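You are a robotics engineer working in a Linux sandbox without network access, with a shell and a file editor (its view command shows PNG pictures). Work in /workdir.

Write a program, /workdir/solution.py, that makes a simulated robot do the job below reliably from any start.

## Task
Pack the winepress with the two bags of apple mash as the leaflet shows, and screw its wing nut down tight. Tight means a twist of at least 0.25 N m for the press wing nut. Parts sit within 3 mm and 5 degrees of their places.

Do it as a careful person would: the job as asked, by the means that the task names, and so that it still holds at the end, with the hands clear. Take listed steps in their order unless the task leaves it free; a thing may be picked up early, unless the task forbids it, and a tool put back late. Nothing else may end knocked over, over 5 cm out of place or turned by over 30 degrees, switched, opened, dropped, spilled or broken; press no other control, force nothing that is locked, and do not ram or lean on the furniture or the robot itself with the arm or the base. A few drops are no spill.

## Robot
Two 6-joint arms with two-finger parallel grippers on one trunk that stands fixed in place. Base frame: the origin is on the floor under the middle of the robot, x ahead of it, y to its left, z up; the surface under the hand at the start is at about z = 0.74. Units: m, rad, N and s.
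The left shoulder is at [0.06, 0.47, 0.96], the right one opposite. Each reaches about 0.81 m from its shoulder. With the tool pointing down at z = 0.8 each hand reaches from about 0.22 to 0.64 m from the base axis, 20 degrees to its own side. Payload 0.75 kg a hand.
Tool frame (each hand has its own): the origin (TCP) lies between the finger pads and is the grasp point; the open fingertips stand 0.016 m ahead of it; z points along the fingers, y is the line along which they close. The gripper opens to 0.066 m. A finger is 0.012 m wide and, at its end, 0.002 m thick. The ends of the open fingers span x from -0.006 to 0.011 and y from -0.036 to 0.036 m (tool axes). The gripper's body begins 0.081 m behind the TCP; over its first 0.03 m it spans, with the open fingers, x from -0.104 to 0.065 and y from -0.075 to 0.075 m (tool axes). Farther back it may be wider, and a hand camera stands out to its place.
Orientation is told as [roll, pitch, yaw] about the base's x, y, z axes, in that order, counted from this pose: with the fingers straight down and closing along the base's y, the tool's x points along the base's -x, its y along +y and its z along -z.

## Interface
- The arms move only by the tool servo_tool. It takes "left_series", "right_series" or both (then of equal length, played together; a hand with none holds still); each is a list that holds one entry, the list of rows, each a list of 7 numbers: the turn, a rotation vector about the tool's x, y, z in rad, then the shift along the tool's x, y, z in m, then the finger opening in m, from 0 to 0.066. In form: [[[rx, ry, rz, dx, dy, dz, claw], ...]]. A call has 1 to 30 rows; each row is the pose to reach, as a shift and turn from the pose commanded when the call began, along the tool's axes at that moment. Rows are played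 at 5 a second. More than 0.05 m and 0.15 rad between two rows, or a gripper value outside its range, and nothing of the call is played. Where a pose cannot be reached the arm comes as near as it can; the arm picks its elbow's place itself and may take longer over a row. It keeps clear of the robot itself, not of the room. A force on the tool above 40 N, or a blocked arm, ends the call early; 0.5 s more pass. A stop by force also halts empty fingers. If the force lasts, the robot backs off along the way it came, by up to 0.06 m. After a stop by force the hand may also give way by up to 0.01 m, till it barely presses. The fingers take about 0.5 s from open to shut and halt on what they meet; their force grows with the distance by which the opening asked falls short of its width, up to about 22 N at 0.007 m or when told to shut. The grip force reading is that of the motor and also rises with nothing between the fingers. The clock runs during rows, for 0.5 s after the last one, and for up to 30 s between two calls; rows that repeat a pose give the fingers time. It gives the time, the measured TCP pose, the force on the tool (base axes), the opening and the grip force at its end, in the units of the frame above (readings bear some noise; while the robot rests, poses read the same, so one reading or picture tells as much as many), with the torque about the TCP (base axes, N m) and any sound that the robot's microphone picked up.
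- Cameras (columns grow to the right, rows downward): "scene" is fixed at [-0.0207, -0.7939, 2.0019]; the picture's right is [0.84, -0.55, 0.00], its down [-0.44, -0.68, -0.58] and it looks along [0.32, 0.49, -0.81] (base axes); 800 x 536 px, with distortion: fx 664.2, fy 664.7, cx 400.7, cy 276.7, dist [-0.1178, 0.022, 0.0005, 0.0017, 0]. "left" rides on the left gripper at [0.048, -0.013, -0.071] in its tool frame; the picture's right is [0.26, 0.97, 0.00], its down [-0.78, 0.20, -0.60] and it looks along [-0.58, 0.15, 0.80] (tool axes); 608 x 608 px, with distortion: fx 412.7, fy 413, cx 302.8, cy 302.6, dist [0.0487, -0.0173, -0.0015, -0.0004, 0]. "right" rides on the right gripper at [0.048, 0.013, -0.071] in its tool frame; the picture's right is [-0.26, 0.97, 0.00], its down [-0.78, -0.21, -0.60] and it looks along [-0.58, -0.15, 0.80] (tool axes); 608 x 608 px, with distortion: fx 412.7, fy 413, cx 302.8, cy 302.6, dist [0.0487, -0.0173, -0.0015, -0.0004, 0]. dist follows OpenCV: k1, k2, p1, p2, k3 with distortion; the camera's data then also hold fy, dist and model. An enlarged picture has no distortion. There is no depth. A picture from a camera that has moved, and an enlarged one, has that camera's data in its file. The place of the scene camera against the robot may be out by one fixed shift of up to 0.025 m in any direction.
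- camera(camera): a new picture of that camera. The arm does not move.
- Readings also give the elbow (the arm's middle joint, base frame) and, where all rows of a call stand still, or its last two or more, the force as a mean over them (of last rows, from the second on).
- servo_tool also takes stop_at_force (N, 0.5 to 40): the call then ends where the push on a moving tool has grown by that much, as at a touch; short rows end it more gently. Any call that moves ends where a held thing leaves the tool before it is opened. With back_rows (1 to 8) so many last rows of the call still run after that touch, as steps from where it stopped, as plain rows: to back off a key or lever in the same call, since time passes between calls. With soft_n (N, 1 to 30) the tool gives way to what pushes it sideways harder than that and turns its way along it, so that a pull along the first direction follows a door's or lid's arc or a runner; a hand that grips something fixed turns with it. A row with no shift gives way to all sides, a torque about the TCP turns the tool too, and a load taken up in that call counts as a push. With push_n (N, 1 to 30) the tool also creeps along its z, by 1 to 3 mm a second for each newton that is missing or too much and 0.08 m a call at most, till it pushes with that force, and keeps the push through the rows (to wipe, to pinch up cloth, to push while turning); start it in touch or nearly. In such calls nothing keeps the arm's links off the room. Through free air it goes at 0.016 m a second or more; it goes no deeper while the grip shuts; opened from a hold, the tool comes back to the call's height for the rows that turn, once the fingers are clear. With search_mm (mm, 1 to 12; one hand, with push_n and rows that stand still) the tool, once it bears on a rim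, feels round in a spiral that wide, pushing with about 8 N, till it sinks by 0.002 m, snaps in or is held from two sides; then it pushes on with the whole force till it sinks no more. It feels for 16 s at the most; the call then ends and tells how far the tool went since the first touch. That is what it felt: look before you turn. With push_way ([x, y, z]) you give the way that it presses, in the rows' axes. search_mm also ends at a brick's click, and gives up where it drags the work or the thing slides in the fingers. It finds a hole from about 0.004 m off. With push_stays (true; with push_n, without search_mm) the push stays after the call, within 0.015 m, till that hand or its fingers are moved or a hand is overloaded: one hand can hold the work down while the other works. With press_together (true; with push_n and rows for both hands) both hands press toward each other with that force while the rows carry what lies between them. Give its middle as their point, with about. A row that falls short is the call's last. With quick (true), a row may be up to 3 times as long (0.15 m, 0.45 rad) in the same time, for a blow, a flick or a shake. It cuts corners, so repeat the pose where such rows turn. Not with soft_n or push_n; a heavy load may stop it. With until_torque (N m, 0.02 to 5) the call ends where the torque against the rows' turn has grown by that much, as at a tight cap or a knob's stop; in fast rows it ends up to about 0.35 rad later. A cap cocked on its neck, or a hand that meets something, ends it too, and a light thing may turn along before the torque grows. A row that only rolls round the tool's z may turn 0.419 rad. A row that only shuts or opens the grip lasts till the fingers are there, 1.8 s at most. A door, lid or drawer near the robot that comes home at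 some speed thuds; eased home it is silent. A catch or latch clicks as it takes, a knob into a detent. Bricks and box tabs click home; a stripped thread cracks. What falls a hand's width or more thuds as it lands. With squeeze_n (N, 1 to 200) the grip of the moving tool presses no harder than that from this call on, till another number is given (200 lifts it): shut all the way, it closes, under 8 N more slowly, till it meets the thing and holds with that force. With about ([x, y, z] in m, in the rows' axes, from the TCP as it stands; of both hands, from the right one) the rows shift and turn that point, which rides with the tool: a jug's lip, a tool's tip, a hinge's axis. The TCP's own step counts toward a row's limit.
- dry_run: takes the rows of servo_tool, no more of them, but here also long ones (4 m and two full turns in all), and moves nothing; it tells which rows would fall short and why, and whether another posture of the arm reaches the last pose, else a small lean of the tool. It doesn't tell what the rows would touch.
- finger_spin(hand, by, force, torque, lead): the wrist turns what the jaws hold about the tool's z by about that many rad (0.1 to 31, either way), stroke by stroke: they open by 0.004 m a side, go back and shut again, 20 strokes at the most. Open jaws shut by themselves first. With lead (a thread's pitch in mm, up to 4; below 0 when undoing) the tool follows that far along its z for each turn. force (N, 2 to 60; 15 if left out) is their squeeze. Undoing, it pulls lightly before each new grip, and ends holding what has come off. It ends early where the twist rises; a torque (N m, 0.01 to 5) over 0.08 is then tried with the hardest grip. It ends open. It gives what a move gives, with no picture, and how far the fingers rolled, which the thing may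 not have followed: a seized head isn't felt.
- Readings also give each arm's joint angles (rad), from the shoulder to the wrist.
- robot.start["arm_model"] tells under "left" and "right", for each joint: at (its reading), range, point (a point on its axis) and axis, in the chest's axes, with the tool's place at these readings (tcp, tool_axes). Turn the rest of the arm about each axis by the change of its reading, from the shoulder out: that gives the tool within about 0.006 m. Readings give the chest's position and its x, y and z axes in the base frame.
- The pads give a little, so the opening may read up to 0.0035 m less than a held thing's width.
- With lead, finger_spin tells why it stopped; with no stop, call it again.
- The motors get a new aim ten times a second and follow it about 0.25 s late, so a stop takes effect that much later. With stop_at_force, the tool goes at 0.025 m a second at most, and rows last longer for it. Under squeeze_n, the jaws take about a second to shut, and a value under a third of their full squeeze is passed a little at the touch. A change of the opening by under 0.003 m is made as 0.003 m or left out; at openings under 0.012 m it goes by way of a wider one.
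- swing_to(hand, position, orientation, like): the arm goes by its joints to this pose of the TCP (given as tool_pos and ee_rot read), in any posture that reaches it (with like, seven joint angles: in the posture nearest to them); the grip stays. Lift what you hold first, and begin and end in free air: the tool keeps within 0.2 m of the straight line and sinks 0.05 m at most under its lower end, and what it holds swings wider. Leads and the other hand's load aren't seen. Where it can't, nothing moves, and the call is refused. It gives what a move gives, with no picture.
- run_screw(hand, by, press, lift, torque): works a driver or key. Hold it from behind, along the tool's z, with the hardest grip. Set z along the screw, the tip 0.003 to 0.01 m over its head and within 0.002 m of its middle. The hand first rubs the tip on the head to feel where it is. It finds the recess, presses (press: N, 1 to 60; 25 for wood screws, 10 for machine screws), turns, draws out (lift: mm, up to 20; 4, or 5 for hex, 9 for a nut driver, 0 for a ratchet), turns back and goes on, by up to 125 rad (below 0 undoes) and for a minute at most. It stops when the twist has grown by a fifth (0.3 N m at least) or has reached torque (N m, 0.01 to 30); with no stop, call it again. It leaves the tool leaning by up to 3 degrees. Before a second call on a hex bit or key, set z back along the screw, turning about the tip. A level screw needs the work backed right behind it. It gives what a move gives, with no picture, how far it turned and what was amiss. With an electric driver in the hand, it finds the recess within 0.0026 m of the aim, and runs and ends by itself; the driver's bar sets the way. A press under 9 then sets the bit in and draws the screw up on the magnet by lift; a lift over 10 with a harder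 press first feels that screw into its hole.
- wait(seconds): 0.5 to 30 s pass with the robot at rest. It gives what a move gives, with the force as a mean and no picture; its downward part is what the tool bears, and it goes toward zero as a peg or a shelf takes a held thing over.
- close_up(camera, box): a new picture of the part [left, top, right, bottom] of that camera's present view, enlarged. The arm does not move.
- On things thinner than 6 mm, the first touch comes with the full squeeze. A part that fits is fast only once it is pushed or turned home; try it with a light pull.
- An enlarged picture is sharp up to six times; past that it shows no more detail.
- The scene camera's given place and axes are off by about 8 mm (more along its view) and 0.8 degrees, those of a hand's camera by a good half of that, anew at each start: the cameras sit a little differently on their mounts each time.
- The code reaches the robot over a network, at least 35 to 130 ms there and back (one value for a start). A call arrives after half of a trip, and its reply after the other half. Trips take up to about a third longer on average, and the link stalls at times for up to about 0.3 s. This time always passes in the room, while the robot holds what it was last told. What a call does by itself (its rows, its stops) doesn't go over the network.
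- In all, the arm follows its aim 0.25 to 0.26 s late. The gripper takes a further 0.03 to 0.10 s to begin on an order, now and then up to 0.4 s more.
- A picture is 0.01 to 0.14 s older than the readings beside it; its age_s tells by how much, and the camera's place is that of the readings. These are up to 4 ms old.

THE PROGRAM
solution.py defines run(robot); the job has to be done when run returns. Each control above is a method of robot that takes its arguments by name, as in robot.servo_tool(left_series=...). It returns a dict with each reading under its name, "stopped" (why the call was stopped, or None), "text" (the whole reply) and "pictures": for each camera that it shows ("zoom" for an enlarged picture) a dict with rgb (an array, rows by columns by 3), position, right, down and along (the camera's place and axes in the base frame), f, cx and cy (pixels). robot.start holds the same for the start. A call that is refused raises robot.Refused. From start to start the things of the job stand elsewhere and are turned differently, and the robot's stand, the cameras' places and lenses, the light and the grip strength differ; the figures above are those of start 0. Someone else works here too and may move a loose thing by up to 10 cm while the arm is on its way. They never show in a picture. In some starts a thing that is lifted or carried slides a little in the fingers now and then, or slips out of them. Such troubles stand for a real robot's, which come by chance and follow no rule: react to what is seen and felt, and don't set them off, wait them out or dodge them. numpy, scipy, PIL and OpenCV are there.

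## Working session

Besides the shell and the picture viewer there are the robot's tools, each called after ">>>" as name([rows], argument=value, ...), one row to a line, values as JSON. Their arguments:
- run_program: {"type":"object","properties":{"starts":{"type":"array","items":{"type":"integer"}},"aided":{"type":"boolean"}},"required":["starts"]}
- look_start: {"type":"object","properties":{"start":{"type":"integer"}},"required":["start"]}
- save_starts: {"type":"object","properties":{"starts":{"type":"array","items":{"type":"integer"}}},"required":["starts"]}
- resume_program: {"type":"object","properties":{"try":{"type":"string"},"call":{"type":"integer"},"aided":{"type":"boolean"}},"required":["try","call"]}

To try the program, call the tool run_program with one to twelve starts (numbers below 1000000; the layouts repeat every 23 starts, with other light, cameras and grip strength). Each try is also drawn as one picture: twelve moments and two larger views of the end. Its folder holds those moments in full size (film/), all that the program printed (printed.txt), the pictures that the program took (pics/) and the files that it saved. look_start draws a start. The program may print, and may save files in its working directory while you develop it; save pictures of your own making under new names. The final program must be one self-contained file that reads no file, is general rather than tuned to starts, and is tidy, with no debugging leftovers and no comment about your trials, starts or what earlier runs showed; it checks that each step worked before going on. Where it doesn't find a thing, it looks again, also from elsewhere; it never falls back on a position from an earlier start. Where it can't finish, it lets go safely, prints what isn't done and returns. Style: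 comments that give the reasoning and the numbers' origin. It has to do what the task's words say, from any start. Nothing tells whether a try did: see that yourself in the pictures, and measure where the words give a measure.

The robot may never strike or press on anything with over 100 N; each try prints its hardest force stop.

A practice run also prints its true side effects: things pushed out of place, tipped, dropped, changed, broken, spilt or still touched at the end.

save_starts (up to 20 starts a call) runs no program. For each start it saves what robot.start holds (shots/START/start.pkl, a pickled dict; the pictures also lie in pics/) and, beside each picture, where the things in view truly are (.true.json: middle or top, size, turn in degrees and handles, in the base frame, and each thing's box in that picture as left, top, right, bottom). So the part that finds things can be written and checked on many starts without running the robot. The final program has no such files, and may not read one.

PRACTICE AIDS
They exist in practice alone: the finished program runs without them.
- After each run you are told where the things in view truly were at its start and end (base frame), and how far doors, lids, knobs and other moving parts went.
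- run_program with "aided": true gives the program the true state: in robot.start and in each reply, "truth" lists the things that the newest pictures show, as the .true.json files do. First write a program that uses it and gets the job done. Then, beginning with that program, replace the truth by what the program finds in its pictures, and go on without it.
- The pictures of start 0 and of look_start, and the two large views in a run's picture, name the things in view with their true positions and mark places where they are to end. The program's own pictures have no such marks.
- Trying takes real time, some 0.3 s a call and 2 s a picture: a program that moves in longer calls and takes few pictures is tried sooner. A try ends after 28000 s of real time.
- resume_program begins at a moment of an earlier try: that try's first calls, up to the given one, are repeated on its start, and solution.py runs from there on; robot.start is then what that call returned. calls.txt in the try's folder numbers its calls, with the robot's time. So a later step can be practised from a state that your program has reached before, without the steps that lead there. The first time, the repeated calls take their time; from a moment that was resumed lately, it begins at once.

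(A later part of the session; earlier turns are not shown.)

```bash
cd /workdir && cat src/70_bench.py src/80_job.py
```

```text
# ---------------------------------------------------------------- knowing where everything is

def spread_of(across, up, tilt, yaw):
    return np.array([across * MM, across * MM, up * MM, tilt * DEG, tilt * DEG, yaw * DEG])


class Bench:
    """The work top as the program knows it. The press, where the scene camera first sees it, fixes
    the frame; each arm is then calibrated against the press."""

    def __init__(self, robot):
        self.robot, self.arms = robot, [Arm(robot, name) for name in ("left", "right")]
        self.scene = Node(stated_pose(robot.start["pictures"]["scene"]))
        self.fixtures, self.things, self.chance = [], [], np.random.default_rng(0)

    def other(self, arm):
        return self.arms[arm is self.arms[0]]

    def bodies(self, without=()):
        return self.fixtures + [thing for thing in self.things if thing not in without]

    def room(self, arm, without=(), alone=True):
        return Room(arm, None if alone else self.other(arm), self.bodies([*without, arm.load]), self.area)

    # -- moving about

    def travel(self, arm, goal, berth=WIDE):
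        arm.fix = np.eye(4)
        for q in self.room(arm, alone=False).route(goal, berth):
            arm.follow([q], 0.5 if arm.load else 0.8)

    def park(self, arm):
        if abs(arm.goal - arm.parked).max() > 0.1:
            self.travel(arm, arm.parked)

    def viewpoints(self, arm, spot, distances, berth):
        """Clear postures in which the hand's camera sees a spot, above the fingers in its picture."""
        count, chance = 1500, self.chance
        away = unit(chance.normal(0, 0.6, (count, 3)) + UP + unit(arm.base[:3, 3] - spot) * 0.6)
        right = unit(np.cross(away, chance.normal(size=(count, 3))))
        cameras = pose(spot + away * chance.uniform(*distances, (count, 1)),
                       np.stack([right, np.cross(right, away), -away], -1) @ about(0, -14 * DEG))
        tools = cameras @ inv(arm.mount)
        q = arm.joints(tools)[(strain(arm, [tools, tools]) < 0.5) & (tools[:, 2, 2] < -0.4)][:120]
        return q[self.room(arm, alone=False).clearance(q, arm.opening, fine=False, far=berth + MM) > berth] if len(q) else q

    # -- pictures

    def overview(self, sharp=False):
        """The scene camera's view; a sharp one is pieced together from four enlarged quarters."""
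        whole = self.robot.camera(camera="scene")["pictures"]["scene"]
        height, width = whole["rgb"].shape[:2]
        boxes = [[int(v) for v in (x * width, y * height, (x + 0.51) * width, (y + 0.51) * height)]
                 for x in (0, 0.49) for y in (0, 0.49)] if sharp else []
        view = stitched(whole, [self.robot.close_up(camera="scene", box=box)["pictures"]["zoom"] for box in boxes], self.scene)
        view.blockers = [body for arm in self.arms for body in arm.bodies()]
        view.gain = view.focal * MM / (self.scene.pose[2, 3] - TABLE) * 0.8
        return view

    def look(self, arm, spot):
        """The hand camera's view, from where the arm's model puts it."""
        view = View(self.robot.camera(camera=arm.name)["pictures"][arm.name], Node(arm.tool() @ arm.mount))
        view.riders, view.blockers = arm.fingers(inv(arm.mount)), self.other(arm).bodies()
        view.gain = view.focal * MM / max(norm(spot - view.camera.pose[:3, 3]), 0.09)
        return view

    def locate(self, thing, views, across=6):
        """Fit a part that lies on the table, and its neighbours, to the hand's views. The arm's own
        error is taken up by the parts, so that they are right as seen from this hand."""
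        near = [t for t in self.things if not t.place and norm(t.middle - thing.middle) < 0.16]
        for t in near:
            t.expect(t.pose, spread_of(across, 2, 0.5, across))
        every = fit(views, self.bodies(), (2 * across, across, 2))
        for t in near:
            count, share = support(every, t)
            t.expect(t.pose if count > 25 and share > 0.55 else t.guess)
        count, share = support(every, thing)
        if count < 25 or share < 0.55:
            raise Trouble(f"the {thing.kind.name} is not where it was")

    def view_of_press(self, arm, doubtful=None):
        """The hand's view, its camera corrected against the press and the parts in it."""
        arm.fix = np.eye(4)
        view = self.look(arm, arm.tool()[:3, 3])
        view.camera.expect(view.camera.pose, spread_of(1.2, 1.2, 0.25, 0.25))
        sure = [t for t in self.things if t.place and t is not doubtful]
        unsure = [Body(t.shape, arm.tool() @ arm.grip if t is arm.load else t.pose) for t in self.things if t not in sure]
        fit([view], self.fixtures + sure + unsure, (5, 2))
        arm.fix = view.camera.pose @ inv(view.camera.guess)
        view.camera.expect(view.camera.pose)
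        return view

    def see_load(self, arm, view, guesses, slack):
        """Find how the held part lies in the hand. The pads fix it across the closing line; it may
        have slid by `slack` mm along them and pivoted by as many degrees."""
        tool, results = arm.tool(), []
        spread = np.array([slack * MM, 0.5 * MM, slack * MM, DEG, slack * DEG, 2 * DEG])
        hiders = [Body(body.shape, body.pose) for body in self.bodies([arm.load])]
        for grip in guesses:
            body = Body(arm.load.shape, tool @ grip, rough=arm.load.rough)
            body.expect(body.pose, spread, tool @ pose(PAD))
            results.append((support(fit([view], [body] + hiders, (3 * slack, slack + 1, 1.5)), body)[1], body.pose))
        share, at = max(results, key=lambda result: result[0])
        if share > 0.5:
            arm.grip = inv(tool) @ at
        arm.load.expect(tool @ arm.grip)
        return share > 0.5

    def inspect(self, thing, views):
        """Fit a part that has been put in. If it is about level and at its height, it is taken
        to rest on its seat, which sharpens the rest."""
        thing.expect(thing.pose, spread_of(2, 2, 2, 2))
        _, share = support(fit(views, self.bodies(), (5, 2)), thing)
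        seat = thing.place.frame[2, 3]
        resting = share > 0.5 and abs(thing.pose[2, 3] - seat) < 3.5 * MM and thing.pose[2, 2] > np.cos(3.5 * DEG)
        if resting:
            at = flat(*thing.middle[:2], seat, yaw_of(thing.pose)) @ pose(-thing.shape.middle * (1, 1, 0))
            thing.expect(at, spread_of(2, 0.1, 0.1, 2))
            fit(views, self.bodies(), (3, 1.5))
        thing.expect(thing.pose)
        return resting

    # -- at the start

    def set_up(self):
        for arm in self.arms:
            arm.anchor()
            arm.follow([arm.parked])
        view = self.overview(sharp=True)
        self.area = table_area(view)
        self.find_fixtures(view)
        self.survey(view)
        for arm in self.arms:
            self.see_fingers(arm)
            self.calibrate(arm)
            self.park(arm)

    def find_fixtures(self, view):
        evidence = Evidence(view, [], self.area)
        found = evidence.matches(PRESS, tries=3)
        if not found or found[0][0] < 0.3:
            raise Trouble("the press is not in sight")
        # Its three feet fit in three ways; the spout and the rib tell which is right.
        options = [Body(PRESS, found[0][1] @ flat(yaw=yaw), spread_of(8, 0.01, 0.01, 8), 0.3 * MM) for yaw in (0, 120 * DEG, -120 * DEG)]
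        self.press = max(options, key=lambda body: np.prod(support(fit([view], [body], (12, 6, 4)), body)))
        self.press.expect(self.press.pose)
        evidence.account_for([self.press])
        self.fixtures = [self.press] + [Body(LEAFLET, at) for _, at in evidence.matches(LEAFLET, tries=3)[:1]]

    def missing(self, kind):
        return kind.count - sum(thing.kind is kind for thing in self.things)

    def search(self, view):
        """Add the missing parts that this view shows. The surest go first, and what they account
        for is no longer mistaken for a piece of their neighbours in the second round."""
        for least in (0.45, 0.3):
            evidence, found = Evidence(view, self.bodies(), self.area), []
            hiders = [Body(body.shape, body.pose) for body in self.bodies()]
            for kind in filter(self.missing, KINDS):
                shape = FULL_HOLDER if kind is HOLDERS else kind.shape
                for score, at in evidence.matches(shape, kind.period)[:kind.count + 3]:
                    body = Body(shape, at, spread_of(5, 0.01, 0.01, 6), kind.rough)
                    count, share = support(fit([view], [body] + hiders, (8, 4)), body)
                    found += [(score * share, kind, body.pose)] if share > 0.7 and count > 12 else []
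            for merit, kind, at in sorted(found, key=lambda match: -match[0] * match[1].shape.radius ** 0.5):
                points = apply(at, kind.shape.cloud(9 * MM))[:, None].astype(np.float32)
                if merit > least and self.missing(kind) and (gaps_to(points, self.bodies(), MM) < 0).mean() < 0.1:
                    self.things.append(Thing(kind, at))

    def survey(self, view):
        self.things = [thing for thing in self.things if thing.place]
        self.search(view)
        holders = [thing for thing in self.things if thing.kind is HOLDERS]
        pins = [Thing(PINS, holder.pose @ hole) for holder in holders for hole in HOLES]
        pins.sort(key=lambda pin: -support(fit([view], self.bodies() + [pin], (3,)), pin)[1])
        self.things += pins[:self.missing(PINS)]

    def see_fingers(self, arm):
        """Where the camera sits on the hand, from how it sees the fingertips at two openings."""
        for opening in (0.024, WIDE_OPEN):
            arm.set_fingers(opening)
            view = self.look(arm, arm.tool()[:3, 3])
            tool = arm.tool()
            tips = arm.fingers(tool, FINGER_TIPS, rough=0.3 * MM)
            view.riders, view.blockers = [], arm.fingers(tool, FINGER_ROOTS)
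            results = []
            for depth in (0, 8 * MM, -8 * MM):
                view.camera.expect(tool @ arm.mount @ flat(z=depth), spread_of(7, 7, 0.7, 0.7))
                _, share = support(fit([view], tips, (14, 8, 4, 1.5)), *tips)
                results.append((share, inv(tool) @ view.camera.pose, view.camera.information))
            share, mount, information = max(results, key=lambda result: result[0])
            if share > 0.7:
                arm.sightings.append((None, mount, information))
                arm.calibrate()

    def calibrate(self, arm):
        """Look at the press from postures that differ as much as may be. Until the first looks
        have told otherwise, the hand may be 6 degrees and several centimetres from its readings."""
        postures = []
        for _ in range(14):
            rough = len(postures) < 2
            berth = (0.09, 0.06, 0.04)[min(len(postures), 2)]
            spot = apply(self.press.pose, (0, 0, 0.07))
            options = self.viewpoints(arm, spot, (0.3, 0.45) if rough else (0.22, 0.4), berth)
            novelty = norm((options[:, None] - np.array(postures or [arm.goal])) * (2, 2, 2, 1, 1, 0.3)).min(1)
            self.travel(arm, options[novelty.argmax() if postures else novelty.argsort()[self.chance.integers(5)]], berth)
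            view = self.look(arm, spot)
            view.camera.expect(view.camera.pose, spread_of(*((30, 30, 6, 6) if rough else (10, 10, 2, 2))))
            align(view, self.bodies(), (14 if rough else 5) * DEG, (10 if rough else 3) * DEG)
            view.blockers += [Body(thing.shape, thing.pose) for thing in self.things]
            count, share = support(fit([view], self.fixtures, (25, 12, 5, 2)), self.press)
            if count > 100 and share > 0.55:
                arm.sightings.append((arm.q, view.camera.pose, view.camera.information))
                arm.calibrate()
                postures.append(arm.q)
                if len(postures) == 7:
                    return
        raise Trouble(f"the {arm.name} hand's camera does not make out the press")


# ---------------------------------------------------------------- the job

class Packer:
    """Brings the parts to their places, one at a time."""

    def __init__(self, bench):
        self.bench = bench

    def take(self, arm, thing, k):
        bench, kind = self.bench, thing.kind
        grasp, width = kind.grasps[k], kind.widths[k]
        roomy = reach_gap(bench.room(arm, [thing]), kind, thing.pose, grasp, width + ROOMY) > 4 * MM
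        arm.opening = min(width + (ROOMY if roomy else NARROW + 2 * MM), WIDE_OPEN)
        bench.travel(arm, arm.joints(backed(thing.pose @ grasp, LOOK)))
        views = []
        for ahead, across in ((32 * MM, 7), (0, 3)):
            views.append(bench.look(arm, thing.middle))
            bench.locate(thing, views, across)
            arm.slide_to(backed(thing.pose @ grasp, ahead), within=1.2 * MM)
        bench.locate(thing, views + [bench.look(arm, thing.middle)], 2)
        if norm(step_of(inv(thing.pose @ grasp) @ arm.tool())[:3]) > 1.5 * MM:
            arm.slide_to(thing.pose @ grasp, within=1.2 * MM)
        arm.set_fingers(0)
        if not -8 * MM < arm.width - width < 3 * MM:
            raise Trouble(f"the fingers closed to {arm.width / MM:.0f} mm on the {kind.name}")
        lay = inv(arm.tool()) @ thing.pose
        arm.load, arm.grip, thing.place = thing, lay, None
        arm.slide_to(shifted(arm.tool(arm.goal), lift_of(kind) * UP), 0.2)
        if not bench.see_load(arm, bench.look(arm, thing.middle), [lay, inv(grasp)], 2):
            raise Trouble(f"the {kind.name} does not lie in the hand as it should")

    def guide(self, arm, target, within, looks):
        """Bring the held part to a pose, correcting by what the hand's camera sees there."""
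        for _ in range(looks):
            arm.slide_to(target @ inv(arm.grip), 0.2, within=max(0.7 * within, 0.7 * MM))
            self.bench.see_load(arm, self.bench.view_of_press(arm), [arm.grip], 1)
            if offset(arm.load, target) < within:
                return

    def let_go(self, arm, spare):
        thing, arm.load = arm.load, None
        thing.expect(arm.tool() @ arm.grip)
        arm.set_fingers(arm.width + 2 * MM + spare)
        return thing

    def press_home(self, arm, target):
        """Lower the held part onto its seat. Where it is held up, circle with a light push till it sinks."""
        for radius in (0, 2 * MM, 3 * MM, 4 * MM):
            high = arm.load.pose[2, 3] - target[2, 3]
            if radius:
                angles = np.linspace(0, 4 * np.pi, 17)[1:]
                circle = np.c_[np.cos(angles), np.sin(angles), np.zeros(16)] * radius * np.sin(angles / 4)[:, None]
                tools = np.array([shifted(target @ inv(arm.grip), shift + max(high - 4 * MM, -MM) * UP) for shift in circle])
                arm.follow(arm.joints(tools), 0.04, free=False)
                high = (arm.tool() @ arm.grip)[2, 3] - target[2, 3]
            for _ in range(8):
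                arm.slide_to(shifted(target, max(high - 5 * MM, -MM) * UP) @ inv(arm.grip), 0.15, free=False)
                before, high = high, (arm.tool() @ arm.grip)[2, 3] - target[2, 3]
                if before < 4 * MM or before - high < 2 * MM:
                    break
            self.bench.see_load(arm, self.bench.view_of_press(arm), [arm.grip], 1)
            if arm.load.pose[2, 3] - target[2, 3] < 3.5 * MM:
                return
        raise Trouble(f"the {arm.load.kind.name} does not go home")

    def put(self, arm, place, turned_by):
        bench, kind = self.bench, place.kind
        bench.travel(arm, arm.joints(place.target(turned_by, *kind.way[0]) @ inv(arm.grip)))
        bench.see_load(arm, bench.view_of_press(arm), [arm.grip], 3)
        for out, up in kind.way[:-1]:
            self.guide(arm, place.target(turned_by, out, up), 2 * MM, 2)
        self.guide(arm, place.target(turned_by, *kind.way[-1]), MM, 3)
        self.press_home(arm, place.target(turned_by))
        if kind is NUTS:
            for twist in np.arange(1, 7) * 15 * DEG:
                tool = place.target(turned_by - twist, 0, -3 * MM) @ inv(arm.grip)
                if not (arm.line(tool) is not None and arm.line(backed(tool, LOOK), tool) is not None):
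                    break
                arm.slide_to(tool, free=False)
        thing = self.let_go(arm, NARROW)
        thing.place, views = place, []
        for back in (30 * MM, 40 * MM):
            arm.slide_to(backed(arm.tool(arm.goal), back), 0.25)
            views.append(bench.view_of_press(arm, thing))
        thing.resting = bench.inspect(thing, views)

    def set_down(self, arm, at):
        bench = self.bench
        bench.travel(arm, arm.joints(shifted(at, LIFT * UP) @ inv(arm.grip)))
        bench.see_load(arm, bench.look(arm, at[:3, 3]), [arm.grip], 3)
        arm.slide_to(shifted(at, 3 * MM * UP) @ inv(arm.grip), 0.2, within=2 * MM)
        arm.slide_to(shifted(at, -2 * MM * UP) @ inv(arm.grip), 0.15, free=False)
        thing = self.let_go(arm, ROOMY - 2 * MM)
        thing.expect(flat(*thing.pose[:2, 3], TABLE, yaw_of(thing.pose)))
        arm.slide_to(backed(arm.tool(arm.goal), LOOK))
        bench.locate(thing, [bench.look(arm, thing.middle)], 4)

    def bring_one(self, places):
        bench, kind = self.bench, places[0].kind
        self.planner = planner = Planner(bench, [t for t in bench.things if t.kind is kind and (not t.place or t.place in places)], places)
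        arm, k, thing = planner.pick()
        bench.park(bench.other(arm))
        self.take(arm, thing, k)
        offer = planner.place(arm)
        if offer:
            self.put(arm, *offer)
        else:
            self.set_down(arm, planner.stopover(arm))

    def recover(self):
        """After a mishap: put down what is still held, draw back, and look at everything anew."""
        bench = self.bench
        for arm in bench.arms:
            if not arm.anchored:
                arm.anchor()
            if arm.load:
                arm.set_fingers(0)
                if arm.width > 4 * MM:
                    arm.slide_to(shifted(arm.tool(), 30 * MM * UP), 0.2)
                    bench.see_load(arm, bench.look(arm, arm.tool()[:3, 3]), [arm.grip], 5)
                    self.set_down(arm, self.planner.stopover(arm))
                else:
                    bench.things.remove(arm.load)
                    arm.load = None
            elif abs(arm.goal - arm.parked).max() > 0.1:
                arm.set_fingers(max(arm.opening, arm.width + NARROW))
            if abs(arm.goal - arm.parked).max() > 0.1:
                path = arm.line(backed(arm.tool(), 50 * MM))
                if path is not None:
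                    arm.follow(path[1:], 0.3)
        for arm in bench.arms:
            bench.park(arm)
        bench.survey(bench.overview(sharp=True))

    def pack(self):
        bench = self.bench
        for places in leaflet_steps(bench.press.pose):
            places = [next((t.place for t in bench.things if t.place and np.allclose(t.place.frame, p.frame)), p) for p in places]
            for _ in range(8):
                open_places = [p for p in places if not any(t.place is p for t in bench.things)]
                if not open_places:
                    break
                try:
                    self.bring_one(open_places)
                except Trouble as trouble:
                    print(f"Trying again: {trouble}.")
                    self.recover()
            else:
                raise Trouble("gave up")


def offset(thing, target):
    """The farthest that any corner of a part is from where the target pose would have it."""
    return norm(apply(thing.pose, thing.shape.corners) - apply(target, thing.shape.corners)).max()
```

```bash
cd /workdir && cat dev/hook.py dev/exp_run.py dev/exp_nut.py dev/off.py dev/env.py dev/util.py dev/plan_dry.py tools/show.sh tools/build.py tools/ed.py; ls dev runs
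```

```text
# ==== development hooks ====
import pickle, time, json, os, traceback
np.set_printoptions(precision=2, suppress=True, linewidth=200)
exec(open('/workdir/dev/util.py').read())
_PP = pickle.load(open('/workdir/dev/presses.pkl', 'rb'))
_START = int(os.getcwd().split('start')[-1].split('_')[0]) if 'start' in os.getcwd() else -1
class _D: n = 0; truth = []; bench = None; t = 0; calls = 0; t0 = time.time()
_log = open('log.txt', 'w')
def note(*a): print('[%d %.0f]' % (_D.calls, _D.t), *a, file=_log, flush=True)
class _Robot:
    def __init__(s, r): s.r = r; s.start = r.start; s.Refused = r.Refused
    def __getattr__(s, name):
        def call(**k):
            _D.calls += 1
            try: rep = getattr(s.r, name)(**k)
            except s.Refused as e: note('REFUSED', name, str(e)[:300]); raise
            if 'truth' in rep and name in ('camera', 'close_up'): _D.truth = rep['truth']
            _D.t = rep.get('t', _D.t); _D.last = rep
            if rep.get('stopped'): note('STOPPED', name, rep['stopped'])
            return rep
        return call
def _to_world():
    p = _D.bench.press.pose
    return p @ inv(flat(*(_PP[_START % 23] if _START % 23 in _PP else np.round(p[:2, 3] / .05) * .05), TABLE))
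def _err(thing, at=None):
    at = thing.pose if at is None else at
    c = [_to_world() @ true_pose(t)[1] for t in _D.truth if t['name'] in KIND and KIND[t['name']] is thing.shape]
    if not c: return '?'
    T = min(c, key=lambda T: norm(apply(T, thing.shape.middle) - apply(at, thing.shape.middle)))
    d = (apply(at, thing.shape.middle) - apply(T, thing.shape.middle)) / MM
    return '(%.1f %.1f %.1f | %.1f t%.1f)' % (*d, wrap(yaw_of(inv(T) @ at), thing.kind.period) / DEG, np.arccos(min(at[2, 2], 1)) / DEG)
_fit = fit
def fit(views, bodies, reaches=(12, 5)):
    every = _fit(views, bodies, reaches); _D.n += 1
    cv2.imwrite('f%04d.jpg' % _D.n, draw(every[-1]), [cv2.IMWRITE_JPEG_QUALITY, 85]); _D.every = every
    return every
def after(cls, name):
    def deco(f):
        orig = getattr(cls, name)
        def wrapped(*a, **k):
            r = orig(*a, **k); f(r, *a, **k); return r
        setattr(cls, name, wrapped)
    return deco
_binit = Bench.__init__
def _init(s, robot): _D.bench = s; _binit(s, robot if isinstance(robot, _Robot) else _Robot(robot))
Bench.__init__ = _init
@after(Bench, 'survey')
def _(r, b, *a, **k):
    note('survey f%d press' % _D.n, b.press.pose[:2, 3], '%.1f' % (yaw_of(b.press.pose) / DEG), 'area', b.area, 'cpu %.0f' % time.process_time())
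    for t in b.things: note('   ', t.kind.name, t.middle, _err(t))
@after(Arm, 'calibrate')
def _(r, a):
    m = np.concatenate([l.match for l in _D.every])
    note('calib f%d' % _D.n, a.name, '%d %.2f' % (len(m), (m > .5).mean()), 'res', r.round(1), 'j', (a.errors[:6] / DEG).round(1), 'b', (a.errors[6:9] / MM).round(0), (a.errors[9:12] / DEG).round(1), 'm', (a.errors[12:15] / MM).round(1), (a.errors[15:] / DEG).round(1))
_tinit = Trouble.__init__
def _t(s, *a): note('TROUBLE f%d' % _D.n, *a); _tinit(s, *a)
Trouble.__init__ = _t
def _sup(*b): return '%d %.2f' % support(_D.every, *b)
def _dev(at, target, shape):
    d = inv(target) @ at
    return '<%.1f %.1f %.1f | %.1f %.1f %.1f>' % (*((apply(d, shape.middle) - shape.middle) / MM), *(turn_of(d[:3, :3]) / DEG))
def _true_dev(thing, target):
    c = [_to_world() @ true_pose(t)[1] for t in _D.truth if t['name'] in KIND and KIND[t['name']] is thing.shape]
    if not c: return '?'
    T = min(c, key=lambda T: norm(apply(T, thing.shape.middle) - apply(target, thing.shape.middle)))
    if thing.kind.period < 4 and abs(wrap(yaw_of(inv(target) @ T))) > 1.6: T = T @ flat(yaw=np.pi)
    tt = min([t for t in _D.truth if t['name'] in KIND and KIND[t['name']] is thing.shape], key=lambda t: norm(apply(_to_world(), t['centre']) - apply(T, thing.shape.middle)))
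    return _dev(T, target, thing.shape).replace('| 0.0 0.0', '|').replace('| -0.0 0.0', '|').replace('| 0.0 -0.0', '|').replace('| -0.0 -0.0', '|') + ('tilt%s' % tt['tilt'] if tt.get('tilt') else '')
_locate = Bench.locate
def _l(b, thing, views, *a):
    try: _locate(b, thing, views, *a)
    finally: note('  locate f%d' % _D.n, thing.kind.name, _sup(thing), 'err', _err(thing))
Bench.locate = _l
@after(Bench, 'view_of_press')
def _(r, b, arm, *a):
    m = _D.every[0].match; t = arm.tool()[:3, 3]
    _D.fixnote = 'f%d %d %.2f fix %s %.2f' % (_D.n, len(m), (m > .5).mean() if len(m) else 0, ((t - apply(inv(arm.fix), t)) / MM).round(1), norm(turn_of(arm.fix[:3, :3])) / DEG)
@after(Bench, 'see_load')
def _(r, b, arm, view, guesses, slack):
    note('  load f%d' % _D.n, _sup(_D.every[0].bodies[0]), 'slid', _dev(arm.grip, guesses[0], arm.load.shape), 'err', _err(arm.load), getattr(_D, 'fixnote', ''), 'w %.1f' % (arm.width / MM), 'F', arm.force); _D.fixnote = ''
@after(Packer, 'guide')
def _(r, p, arm, target, *a): note(' guided', _dev(arm.load.pose, target, arm.load.shape), 'true', _true_dev(arm.load, target))
@after(Packer, 'put')
def _(r, p, arm, place, turned_by):
    t = [t for t in p.bench.things if t.place is place][0]; T = place.target(turned_by)
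    note('PUT f%d' % _D.n, t.kind.name, t.resting, _sup(t), _dev(t.pose, T, t.shape), 'TRUE', _true_dev(t, T), 'real %.0f cpu %.0f' % (time.time() - _D.t0, time.process_time()))
@after(Planner, 'pick')
def _(r, p):
    g = p.kind.grasps[r[1]]
    note('PICK', p.kind.name, r[0].name, r[2].middle, 'site', (apply(g, PAD) / MM).round(), 'lean %.0f' % (np.arccos(-g[2, 2]) / DEG), 'ROLL' if abs(g[2, 1]) > .01 else '')

# ---- checkpoints
import io
def _globals():
    g = {}
    for k, v in list(globals().items()):
        if isinstance(v, (Shape, Kind)): g[k] = v
        if isinstance(v, type) and k[0] != '_': g[k] = v
    return g
def checkpoint(obj):
    names = {id(v): k for k, v in _globals().items()}
    class P(pickle.Pickler):
        def persistent_id(s, o): return 'robot' if isinstance(o, _Robot) else 'Planner' if isinstance(o, Planner) else names.get(id(o))
    with open('state_%d.pkl' % _D.calls, 'wb') as f: P(f).dump(obj)
    note('checkpoint', _D.calls)
def restore(path, robot):
    r = _Robot(robot); g = _globals()
    class U(pickle.Unpickler):
        def persistent_load(s, k): return r if k == 'robot' else g[k]
    _D.calls = int(path.split('_')[-1][:-4])
    o = U(open(path, 'rb')).load(); _D.bench = getattr(o, 'bench', o)
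    return o
_D.views = []
@after(Bench, 'look')
def _(view, b, arm, spot):
    _D.views.append(dict(call=_D.calls, arm=arm.name, q=arm.q.copy(), tool=inv(arm.fix) @ arm.tool(), mount=arm.mount, width=arm.width, view=view.camera, load=arm.load and arm.load.kind.name, grip=arm.grip, truth=_D.truth, other=b.other(arm).q.copy(),
                         press=b.press.pose, things=[(t.kind.name, t.pose, bool(t.place), t is arm.load) for t in b.things]))
def dump_views():
    for v in _D.views: v['view'] = getattr(v['view'], 'pose', v['view'])
    pickle.dump((_D.views, [(a.errors, a.given_mount, a.sightings) for a in _D.bench.arms]), open('views.pkl', 'wb'))
@after(Packer, 'bring_one')
def _(r, p, *a): checkpoint(p)
@after(Packer, 'recover')
def _(r, p, *a): checkpoint(p)
def run(robot):
    try:
        if robot.start.get('t', 0) > 1: P = restore(open('/workdir/dev/resume.txt').read().strip(), robot)
        else:
            b = Bench(robot); b.set_up(); P = Packer(b); checkpoint(P)
        P.pack()
    except Exception: note(traceback.format_exc())
    dump_views(); note('done real %.0f cpu %.0f' % (time.time() - _D.t0, time.process_time()))
def run(robot):
    b = Bench(robot)
    try:
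        b.set_up(); P = Packer(b); checkpoint(P)
        place = leaflet_steps(b.press.pose)[-1][0]
        pl = Planner(b, [t for t in b.things if t.kind is NUTS], [place]); arm, k, nut = pl.pick(); P.take(arm, nut, k)
        ok = np.array([place_strain(arm, place, t, inv(arm.grip)[None])[0] for t in place.turns]); note(ok)
        runs = [next((n for n in range(24) if ok[(i - n) % 24] == np.inf or abs(arm.joints(place.target(place.turns[(i - n) % 24]) @ inv(arm.grip)) - arm.joints(place.target(place.turns[(i - max(n - 1, 0)) % 24]) @ inv(arm.grip))).max() > 1), 24) for i in range(24)]
        i = int(np.argmax(runs)); yaw = place.turns[i]; note('runs', runs)
        b.travel(arm, arm.joints(place.target(yaw, 0, .02) @ inv(arm.grip))); b.see_load(arm, b.view_of_press(arm), [arm.grip], 3)
        P.guide(arm, place.target(yaw, 0, .01), MM, 3); P.guide(arm, place.target(yaw, 0, .003), .7 * MM, 4)
        P.yaw, P.n, P.place = yaw, runs[i], place; checkpoint(P)
        def show(tag):
            v = b.view_of_press(arm); b.see_load(arm, v, [arm.grip], 1); t = [t for t in _D.truth if 'nut' in t['name']]
            note(tag, _dev(nut.pose, place.target(yaw), NUT), t and (t[0]['centre'], t[0]['foot_top_z'], t[0]['yaw']), 'T', _D.last.get(arm.name + '_torque'))
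        for up in (0, -2, -4, -6, -8):
            arm.slide_to(place.target(yaw, 0, up * MM) @ inv(arm.grip), .15, free=False); note(_D.last['text'][:0], _D.last[arm.name + '_torque']); show('down %d' % up)
        for n in range(1, runs[i]):
            arm.slide_to(place.target(yaw - n * 15 * DEG, 0, -8 * MM) @ inv(arm.grip), .3, free=False); note(_D.last[arm.name + '_torque']); show('turn %d' % n)
        P.let_go(arm, ROOMY); arm.slide_to(backed(arm.tool(arm.goal), LOOK)); b.view_of_press(arm); note([t for t in _D.truth if 'nut' in t['name']]); checkpoint(P)
    except Exception: note(traceback.format_exc())
    dump_views(); note('done real %.0f cpu %.0f' % (time.time() - _D.t0, time.process_time()))
# offline: load src + hook, restore a checkpoint
import os,sys,glob,time
os.environ['OPENBLAS_NUM_THREADS']='1'
os.makedirs('/tmp/off_start0',exist_ok=True); os.chdir('/tmp/off_start0')
for f in sorted(glob.glob('/workdir/src/*.py'))+['/workdir/dev/hook.py']: exec(compile(open(f).read(),f,'exec'))
class _Fake:
    start={}; Refused=Exception
def load(run,call): return restore(glob.glob('/workdir/runs/%s*/state_%d.pkl'%(run,call))[0],_Fake())
def desc(kind,k):
    g=kind.grasps[k]; return 'site%s z%s x%s'%((apply(g,PAD)/MM).round(),g[:3,2].round(2),g[:3,0].round(1))
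import time,pickle,glob,json,sys,os
os.environ['OPENBLAS_NUM_THREADS']='1'
for f in sorted(glob.glob('/workdir/src/*.py')):
    exec(compile(open(f).read(),f,'exec'))
exec(compile(open('/workdir/dev/util.py').read(),'util.py','exec'))
np.set_printoptions(precision=2,suppress=True,linewidth=200)
KIND={'apple mash bag':BAG,'basket half':BASKET,'locking pin':PIN,'press board':BOARD,'press block':BLOCK,'press wing nut':NUT,'pin holder':HOLDER}
OFF={BAG:31,BASKET:35.5,BOARD:28.5}
HALF={BAG:.034,BASKET:.045,BOARD:.015,PIN:.022,BLOCK:.011,NUT:.017,HOLDER:.015}
def true_pose(t):
    k=KIND[t['name']]; c=t['centre']; T=flat(c[0],c[1],c[2]-HALF[k] if t.get('tilt') else t['foot_top_z'][0],t['yaw']*DEG)
    if k in OFF: T=T@flat(yaw=np.pi/2)@flat(x=-OFF[k]*MM)
    if k is PIN: T=T@flat(z=0.024,yaw=np.pi/2)
    return k,T
def draw(lines,scale=1):
    im=cv2.resize(lines.view.rgb[...,::-1].clip(0,255).astype(np.uint8),None,fx=scale,fy=scale,interpolation=cv2.INTER_CUBIC)
    if not len(lines.body): return im
    fr=np.array([b.pose for b in lines.bodies])[lines.body]
    px=lines.view.project(np.einsum('nij,nj->ni',fr[:,:3,:3],lines.point)+fr[:,:3,3])
    m=getattr(lines,'match',np.ones(len(px)))
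    for p,w in zip(px,m): cv2.circle(im,tuple(int(x) for x in np.round(((p+.5)*scale-.5)*16)),16,(255,255,0) if w>.5 else (255,0,255),-1,cv2.LINE_AA,4)
    return im
def tile(ims,cols):
    h=max(i.shape[0] for i in ims); w=max(i.shape[1] for i in ims)
    M=np.zeros(((len(ims)+cols-1)//cols*h,cols*w,3),np.uint8)
    for k,i in enumerate(ims): M[k//cols*h:k//cols*h+i.shape[0],k%cols*w:k%cols*w+i.shape[1]]=i
    return M
def rpy(a): return Rotation.from_euler('xyz',a).as_matrix()@np.diag([-1.,1,-1])
def start_of(s):
    st=pickle.load(open(f'/workdir/shots/{s}/start.pkl','rb')); T={}
    for f in glob.glob(f'/workdir/shots/{s}/pics/*.true.json'):
        d=json.load(open(f))
        for t in (d if isinstance(d,list) else d['things']): T[(t['name'],tuple(t['centre']))]=t
    return st,list(T.values())
def colour_features(rgb):
    logs = np.log(rgb + 8.0)
    return np.stack([logs[..., 0] - logs[..., 1], logs[..., 1] - logs[..., 2], logs.mean(-1)], -1).astype(np.float32)
PAINT=np.array([(60,160,60),(0,0,255),(0,220,255),(20,70,140),(255,230,200),(0,0,0),(255,255,255),(255,0,255)],np.float32)
def paint(v): return (colour_chances(v.rgb)@PAINT).astype(np.uint8)
def load_pic(path):
    p=json.load(open(path[:-4]+'.json')); p['rgb']=cv2.imread(path)[...,::-1].copy(); return p
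exec(open('/workdir/dev/env.py').read())
PP=pickle.load(open('dev/presses.pkl','rb'))
class R: pass
KK={k.shape:k for k in KINDS+(PINS,)}
class B:
    def room(s,arm,without=(),alone=False): return Room(arm,s.arms[arm is s.arms[0]],[b for b in s.things if b not in without]+[s.press,s.leaf],s.area)
def desc(kind,k):
    g=kind.grasps[k]; return 'site%s lean%.0f'%((apply(g,PAD)/MM).round(),np.arccos(-g[2,2])/DEG)+(' ROLL' if abs(g[2,1])>.01 else '')
LEAF={2:(711,-18,-7),3:(737,-153,5),4:(698,-110,-3),5:(723,65,5),6:(805,-77,1),7:(692,-151,-4),8:(733,-127,-3),9:(759,-36,8),10:(722,-88,8),11:(699,-46,5),13:(747,-84,0),14:(704,-162,-10),15:(723,-85,10),16:(771,32,-7),17:(765,-86,8),18:(680,-50,-5)}
for s in map(int,sys.argv[1:]):
    st,T=start_of(s); r=R(); r.start=st; b=B(); b.arms=[Arm(r,'left'),Arm(r,'right')]; px,py=PP[s]
    for a in b.arms: a.q=a.goal=np.array([-1.7*a.side,-.4,1.97,0,1.57,0])
    b.area=np.array([px-.225,px+.525,py-.675,py+.675]); b.press=Body(PRESS,flat(px,py,TABLE)); L=LEAF.get(s,(px*1e3+260,py*1e3,0)); b.leaf=Body(LEAFLET,flat(L[0]*MM,L[1]*MM,TABLE,L[2]*DEG))
    b.things=[Thing(KK[k],P) for k,P in (true_pose(t) for t in T if t['name'] in KIND)]
    out=[]; t0=time.time()
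    try:
      for places in leaflet_steps(b.press.pose):
        kind=places[0].kind
        for it in range(8):
            op=[p for p in places if not any(t.place is p for t in b.things)]
            if not op: break
            pl=Planner(b,[t for t in b.things if t.kind is kind and not t.place],op); arm,k,thing=pl.pick(); home=arm.goal
            arm.opening=kind.widths[k]+ROOMY; n1=len(b.room(arm).route(arm.joints(backed(thing.pose@kind.grasps[k],LOOK))))
            arm.load=thing; arm.grip=inv(kind.grasps[k]); arm.width=kind.widths[k]; arm.goal=arm.joints(shifted(thing.pose,lift_of(kind)*UP)@kind.grasps[k])
            o=pl.place(arm)
            if o: entry=o[0].target(o[1],*kind.way[0]); P=o[0].target(o[1]); thing.place=o[0]
            else: P=pl.stopover(arm); entry=shifted(P,LIFT*UP)
            legs=b.room(arm,[thing]).route(arm.joints(entry@kind.grasps[k]))
            out.append('%s %s %s%s'%(kind.name[:5],arm.name[0],desc(kind,k).split()[-1] if 'ROLL' not in desc(kind,k) else desc(kind,k),'' if o else ' FERRY'))
            thing.pose=P; arm.load=None; arm.goal=home
    except Trouble as e: out.append('!!! %s'%e)
    print(s,PP[s][0].round(2),PP[s][1].round(2),'%.0fs'%(time.time()-t0),'; '.join(out))
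#!/bin/bash
# show.sh run-dir : the main lines of a log
grep -E "PICK|PUT|TROUBLE|STOPPED|REFUSED|survey|Error|done|NUT|line [0-9]+" $1/log.txt | grep -v wrapped | cut -c1-${2:-170}
"""build.py [dev file ...]: concatenates src/*.py (and development hooks) into solution.py"""
import glob,sys
open('/workdir/solution.py','w').write(''.join(open(f).read() for f in sorted(glob.glob('/workdir/src/*.py'))+sys.argv[1:]))
import glob
def _p(path): return path if '/' in path else glob.glob('/workdir/src/'+path+'*')[0]
def sub(path, old, new, count=1):
    s=open(_p(path)).read(); assert old in s,(path,old); open(_p(path),'w').write(s.replace(old,new,count))
def cut(path, start, end, new):
    s=open(_p(path)).read(); i=s.index(start); j=s.index(end,i+1) if end else len(s); open(_p(path),'w').write(s[:i]+new+s[j:])
dev:
armfit.py
ba.py
base0.py
cam0.py
colours.pkl
env.py
exp_cal.py
exp_nut.py
exp_run.py
exp_tuck.py
hook.py
kin0.py
off.py
par1.pkl
par2.pkl
plan_dry.py
presses.pkl
scenecams.pkl
shapes_p.py
survey_test.py
top.py
util.py
views2.pkl

runs:
002_start2
003_start2
004_start2
005_start1
005_start13
005_start15
006_start6
007_start6
008_start2
009_start2
010_start2
010_start7
011_start0
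011_start12
011_start15
011_start18
011_start2
011_start3
011_start5
011_start7
012_start2
013_start2
014_start2
015_start2
```

```bash
cd /workdir && ls start0/pics; tools/show.sh runs/015_start2; tools/show.sh runs/013_start2; ls runs/015_start2 | grep -v jpg
```

```text
000_left.json
000_left.png
000_right.json
000_right.png
000_scene.json
000_scene.png
[9 10] survey f35 press [ 0.46 -0.09] -0.5 area [ 0.23  0.97 -0.76  0.59] cpu 7
[51 119] PICK bag right [ 0.3  -0.08  0.77] site [ 30. -21.  56.] lean 20 
[100 180] PUT f84 bag True 154 0.97 <-1.1 1.0 0.0 | 0.0 -0.0 0.8> TRUE <-2.0 2.0 0.0 | 1.0> real 105 cpu 18
[100 180] PICK bag left [0.38 0.17 0.77] site [ 30. -16.  56.] lean 36 
[158 247] PUT f109 bag True 151 0.98 <-0.4 0.2 0.0 | 0.0 -0.0 -0.3> TRUE <-2.0 2.0 0.0 | 0.0> real 143 cpu 22
[158 247] PICK basket half right [ 0.59 -0.15  0.79] site [ 61. -12.  86.] lean 28 
[219 323] PUT f132 basket half True 397 0.86 <-0.9 -0.4 0.0 | -0.0 -0.0 -0.3> TRUE <-0.3 -0.0 0.0 | 0.0> real 183 cpu 25
[219 323] PICK basket half right [0.51 0.12 0.79] site [ 53. -33.  86.] lean 36 
[277 391] PUT f157 basket half True 468 0.95 <1.5 0.9 0.0 | -0.0 -0.0 -0.7> TRUE <2.7 2.0 0.0 | -1.0> real 218 cpu 28
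[277 391] PICK pin right [ 0.35 -0.21  0.77] site [ 0.  0. 11.] lean 0 
[327 447] PUT f178 pin True 111 0.95 <-0.0 -1.4 0.0 | 0.0 0.0 0.1> TRUE <-0.0 -0.5 -0.0 | 1.0> real 247 cpu 31
[327 447] PICK pin right [ 0.31 -0.25  0.77] site [ 0.  0. 11.] lean 0 
[341 463] TROUBLE f183 no free spot for the pin
[344 471] TROUBLE f184 no free spot for the pin
  File "solution.py", line 1631, in pack
  File "solution.py", line 1595, in bring_one
  File "solution.py", line 1264, in stopover
  File "solution.py", line 1773, in run
  File "solution.py", line 1634, in pack
  File "solution.py", line 1608, in recover
  File "solution.py", line 1264, in stopover
[344 471] done real 269 cpu 41
[9 10] survey f33 press [ 0.46 -0.09] -0.5 area [ 0.23  0.97 -0.76  0.59] cpu 7
[51 118] PICK bag right [ 0.3  -0.08  0.77] site [ 30. -21.  56.] lean 20 
[88 167] PUT f79 bag 174 0.96 <0.1 -0.0 2.9 | 0.9 -0.5 0.1> TRUE <-1.0 -0.0 0.0 | 0.0 0.0 1.0> real 90 cpu 17
[88 167] PICK bag left [0.38 0.17 0.77] site [ 30. -16.  56.] lean 36 
[145 234] PUT f103 bag 157 0.99 <-0.4 -1.8 1.3 | 0.8 -0.5 0.5> TRUE <-2.0 1.0 0.0 | -0.0 -0.0 1.0> real 126 cpu 21
[145 234] PICK basket half right [ 0.59 -0.15  0.79] site [ 61. -12.  86.] lean 28 
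[215 317] PUT f129 basket half 377 0.91 <1.3 0.3 2.0 | 0.3 -2.8 0.2> TRUE <-0.3 -0.0 1.0 | 0.0 0.0 0.0> real 169 cpu 24
[215 317] PICK basket half right [0.51 0.12 0.79] site [ 53. -33.  86.] lean 36 
[274 386] PUT f155 basket half 466 0.94 <-1.2 0.4 1.3 | -0.0 0.2 0.9> TRUE <0.7 2.0 1.0 | 0.0 0.0 1.0> real 207 cpu 27
[274 386] PICK pin right [ 0.35 -0.21  0.77] site [ 0.  0. 11.] lean 0 
[329 445] PUT f177 pin 92 0.91 <-0.9 -0.3 2.2 | -0.1 0.8 0.2> TRUE <-1.0 -1.5 0.5 | -0.0 -0.0 1.0> real 240 cpu 30
[329 445] PICK pin right [ 0.31 -0.25  0.77] site [ 0.  0. 11.] lean 20 
[371 490] PUT f197 pin 98 0.91 <-1.3 0.8 3.7 | 0.1 0.6 1.0> TRUE <-1.0 -1.5 0.5 | -0.0 -0.0 2.0> real 266 cpu 33
[371 490] PICK board left [0.55 0.37 0.75] site [ 28. -12.  24.] lean 44 
[382 509] STOPPED servo_tool stopped in row 7 (left hand): the held thing left the tool; the commanded pose is now the measured one
[382 509] TROUBLE f202 the left arm was stopped: stopped in row 7 (left hand): the held thing left the tool; the commanded pose is now the measured one
  File "solution.py", line 1671, in run
  File "solution.py", line 1570, in pack
  File "solution.py", line 1559, in bring_one
  File "solution.py", line 1519, in put
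  File "solution.py", line 1295, in travel
  File "solution.py", line 862, in follow
[382 509] done real 274 cpu 34
calls.txt
film
film.png
log.txt
pics
printed.txt
solution.py
state_100.pkl
state_158.pkl
state_219.pkl
state_277.pkl
state_327.pkl
state_51.pkl
views.pkl
```

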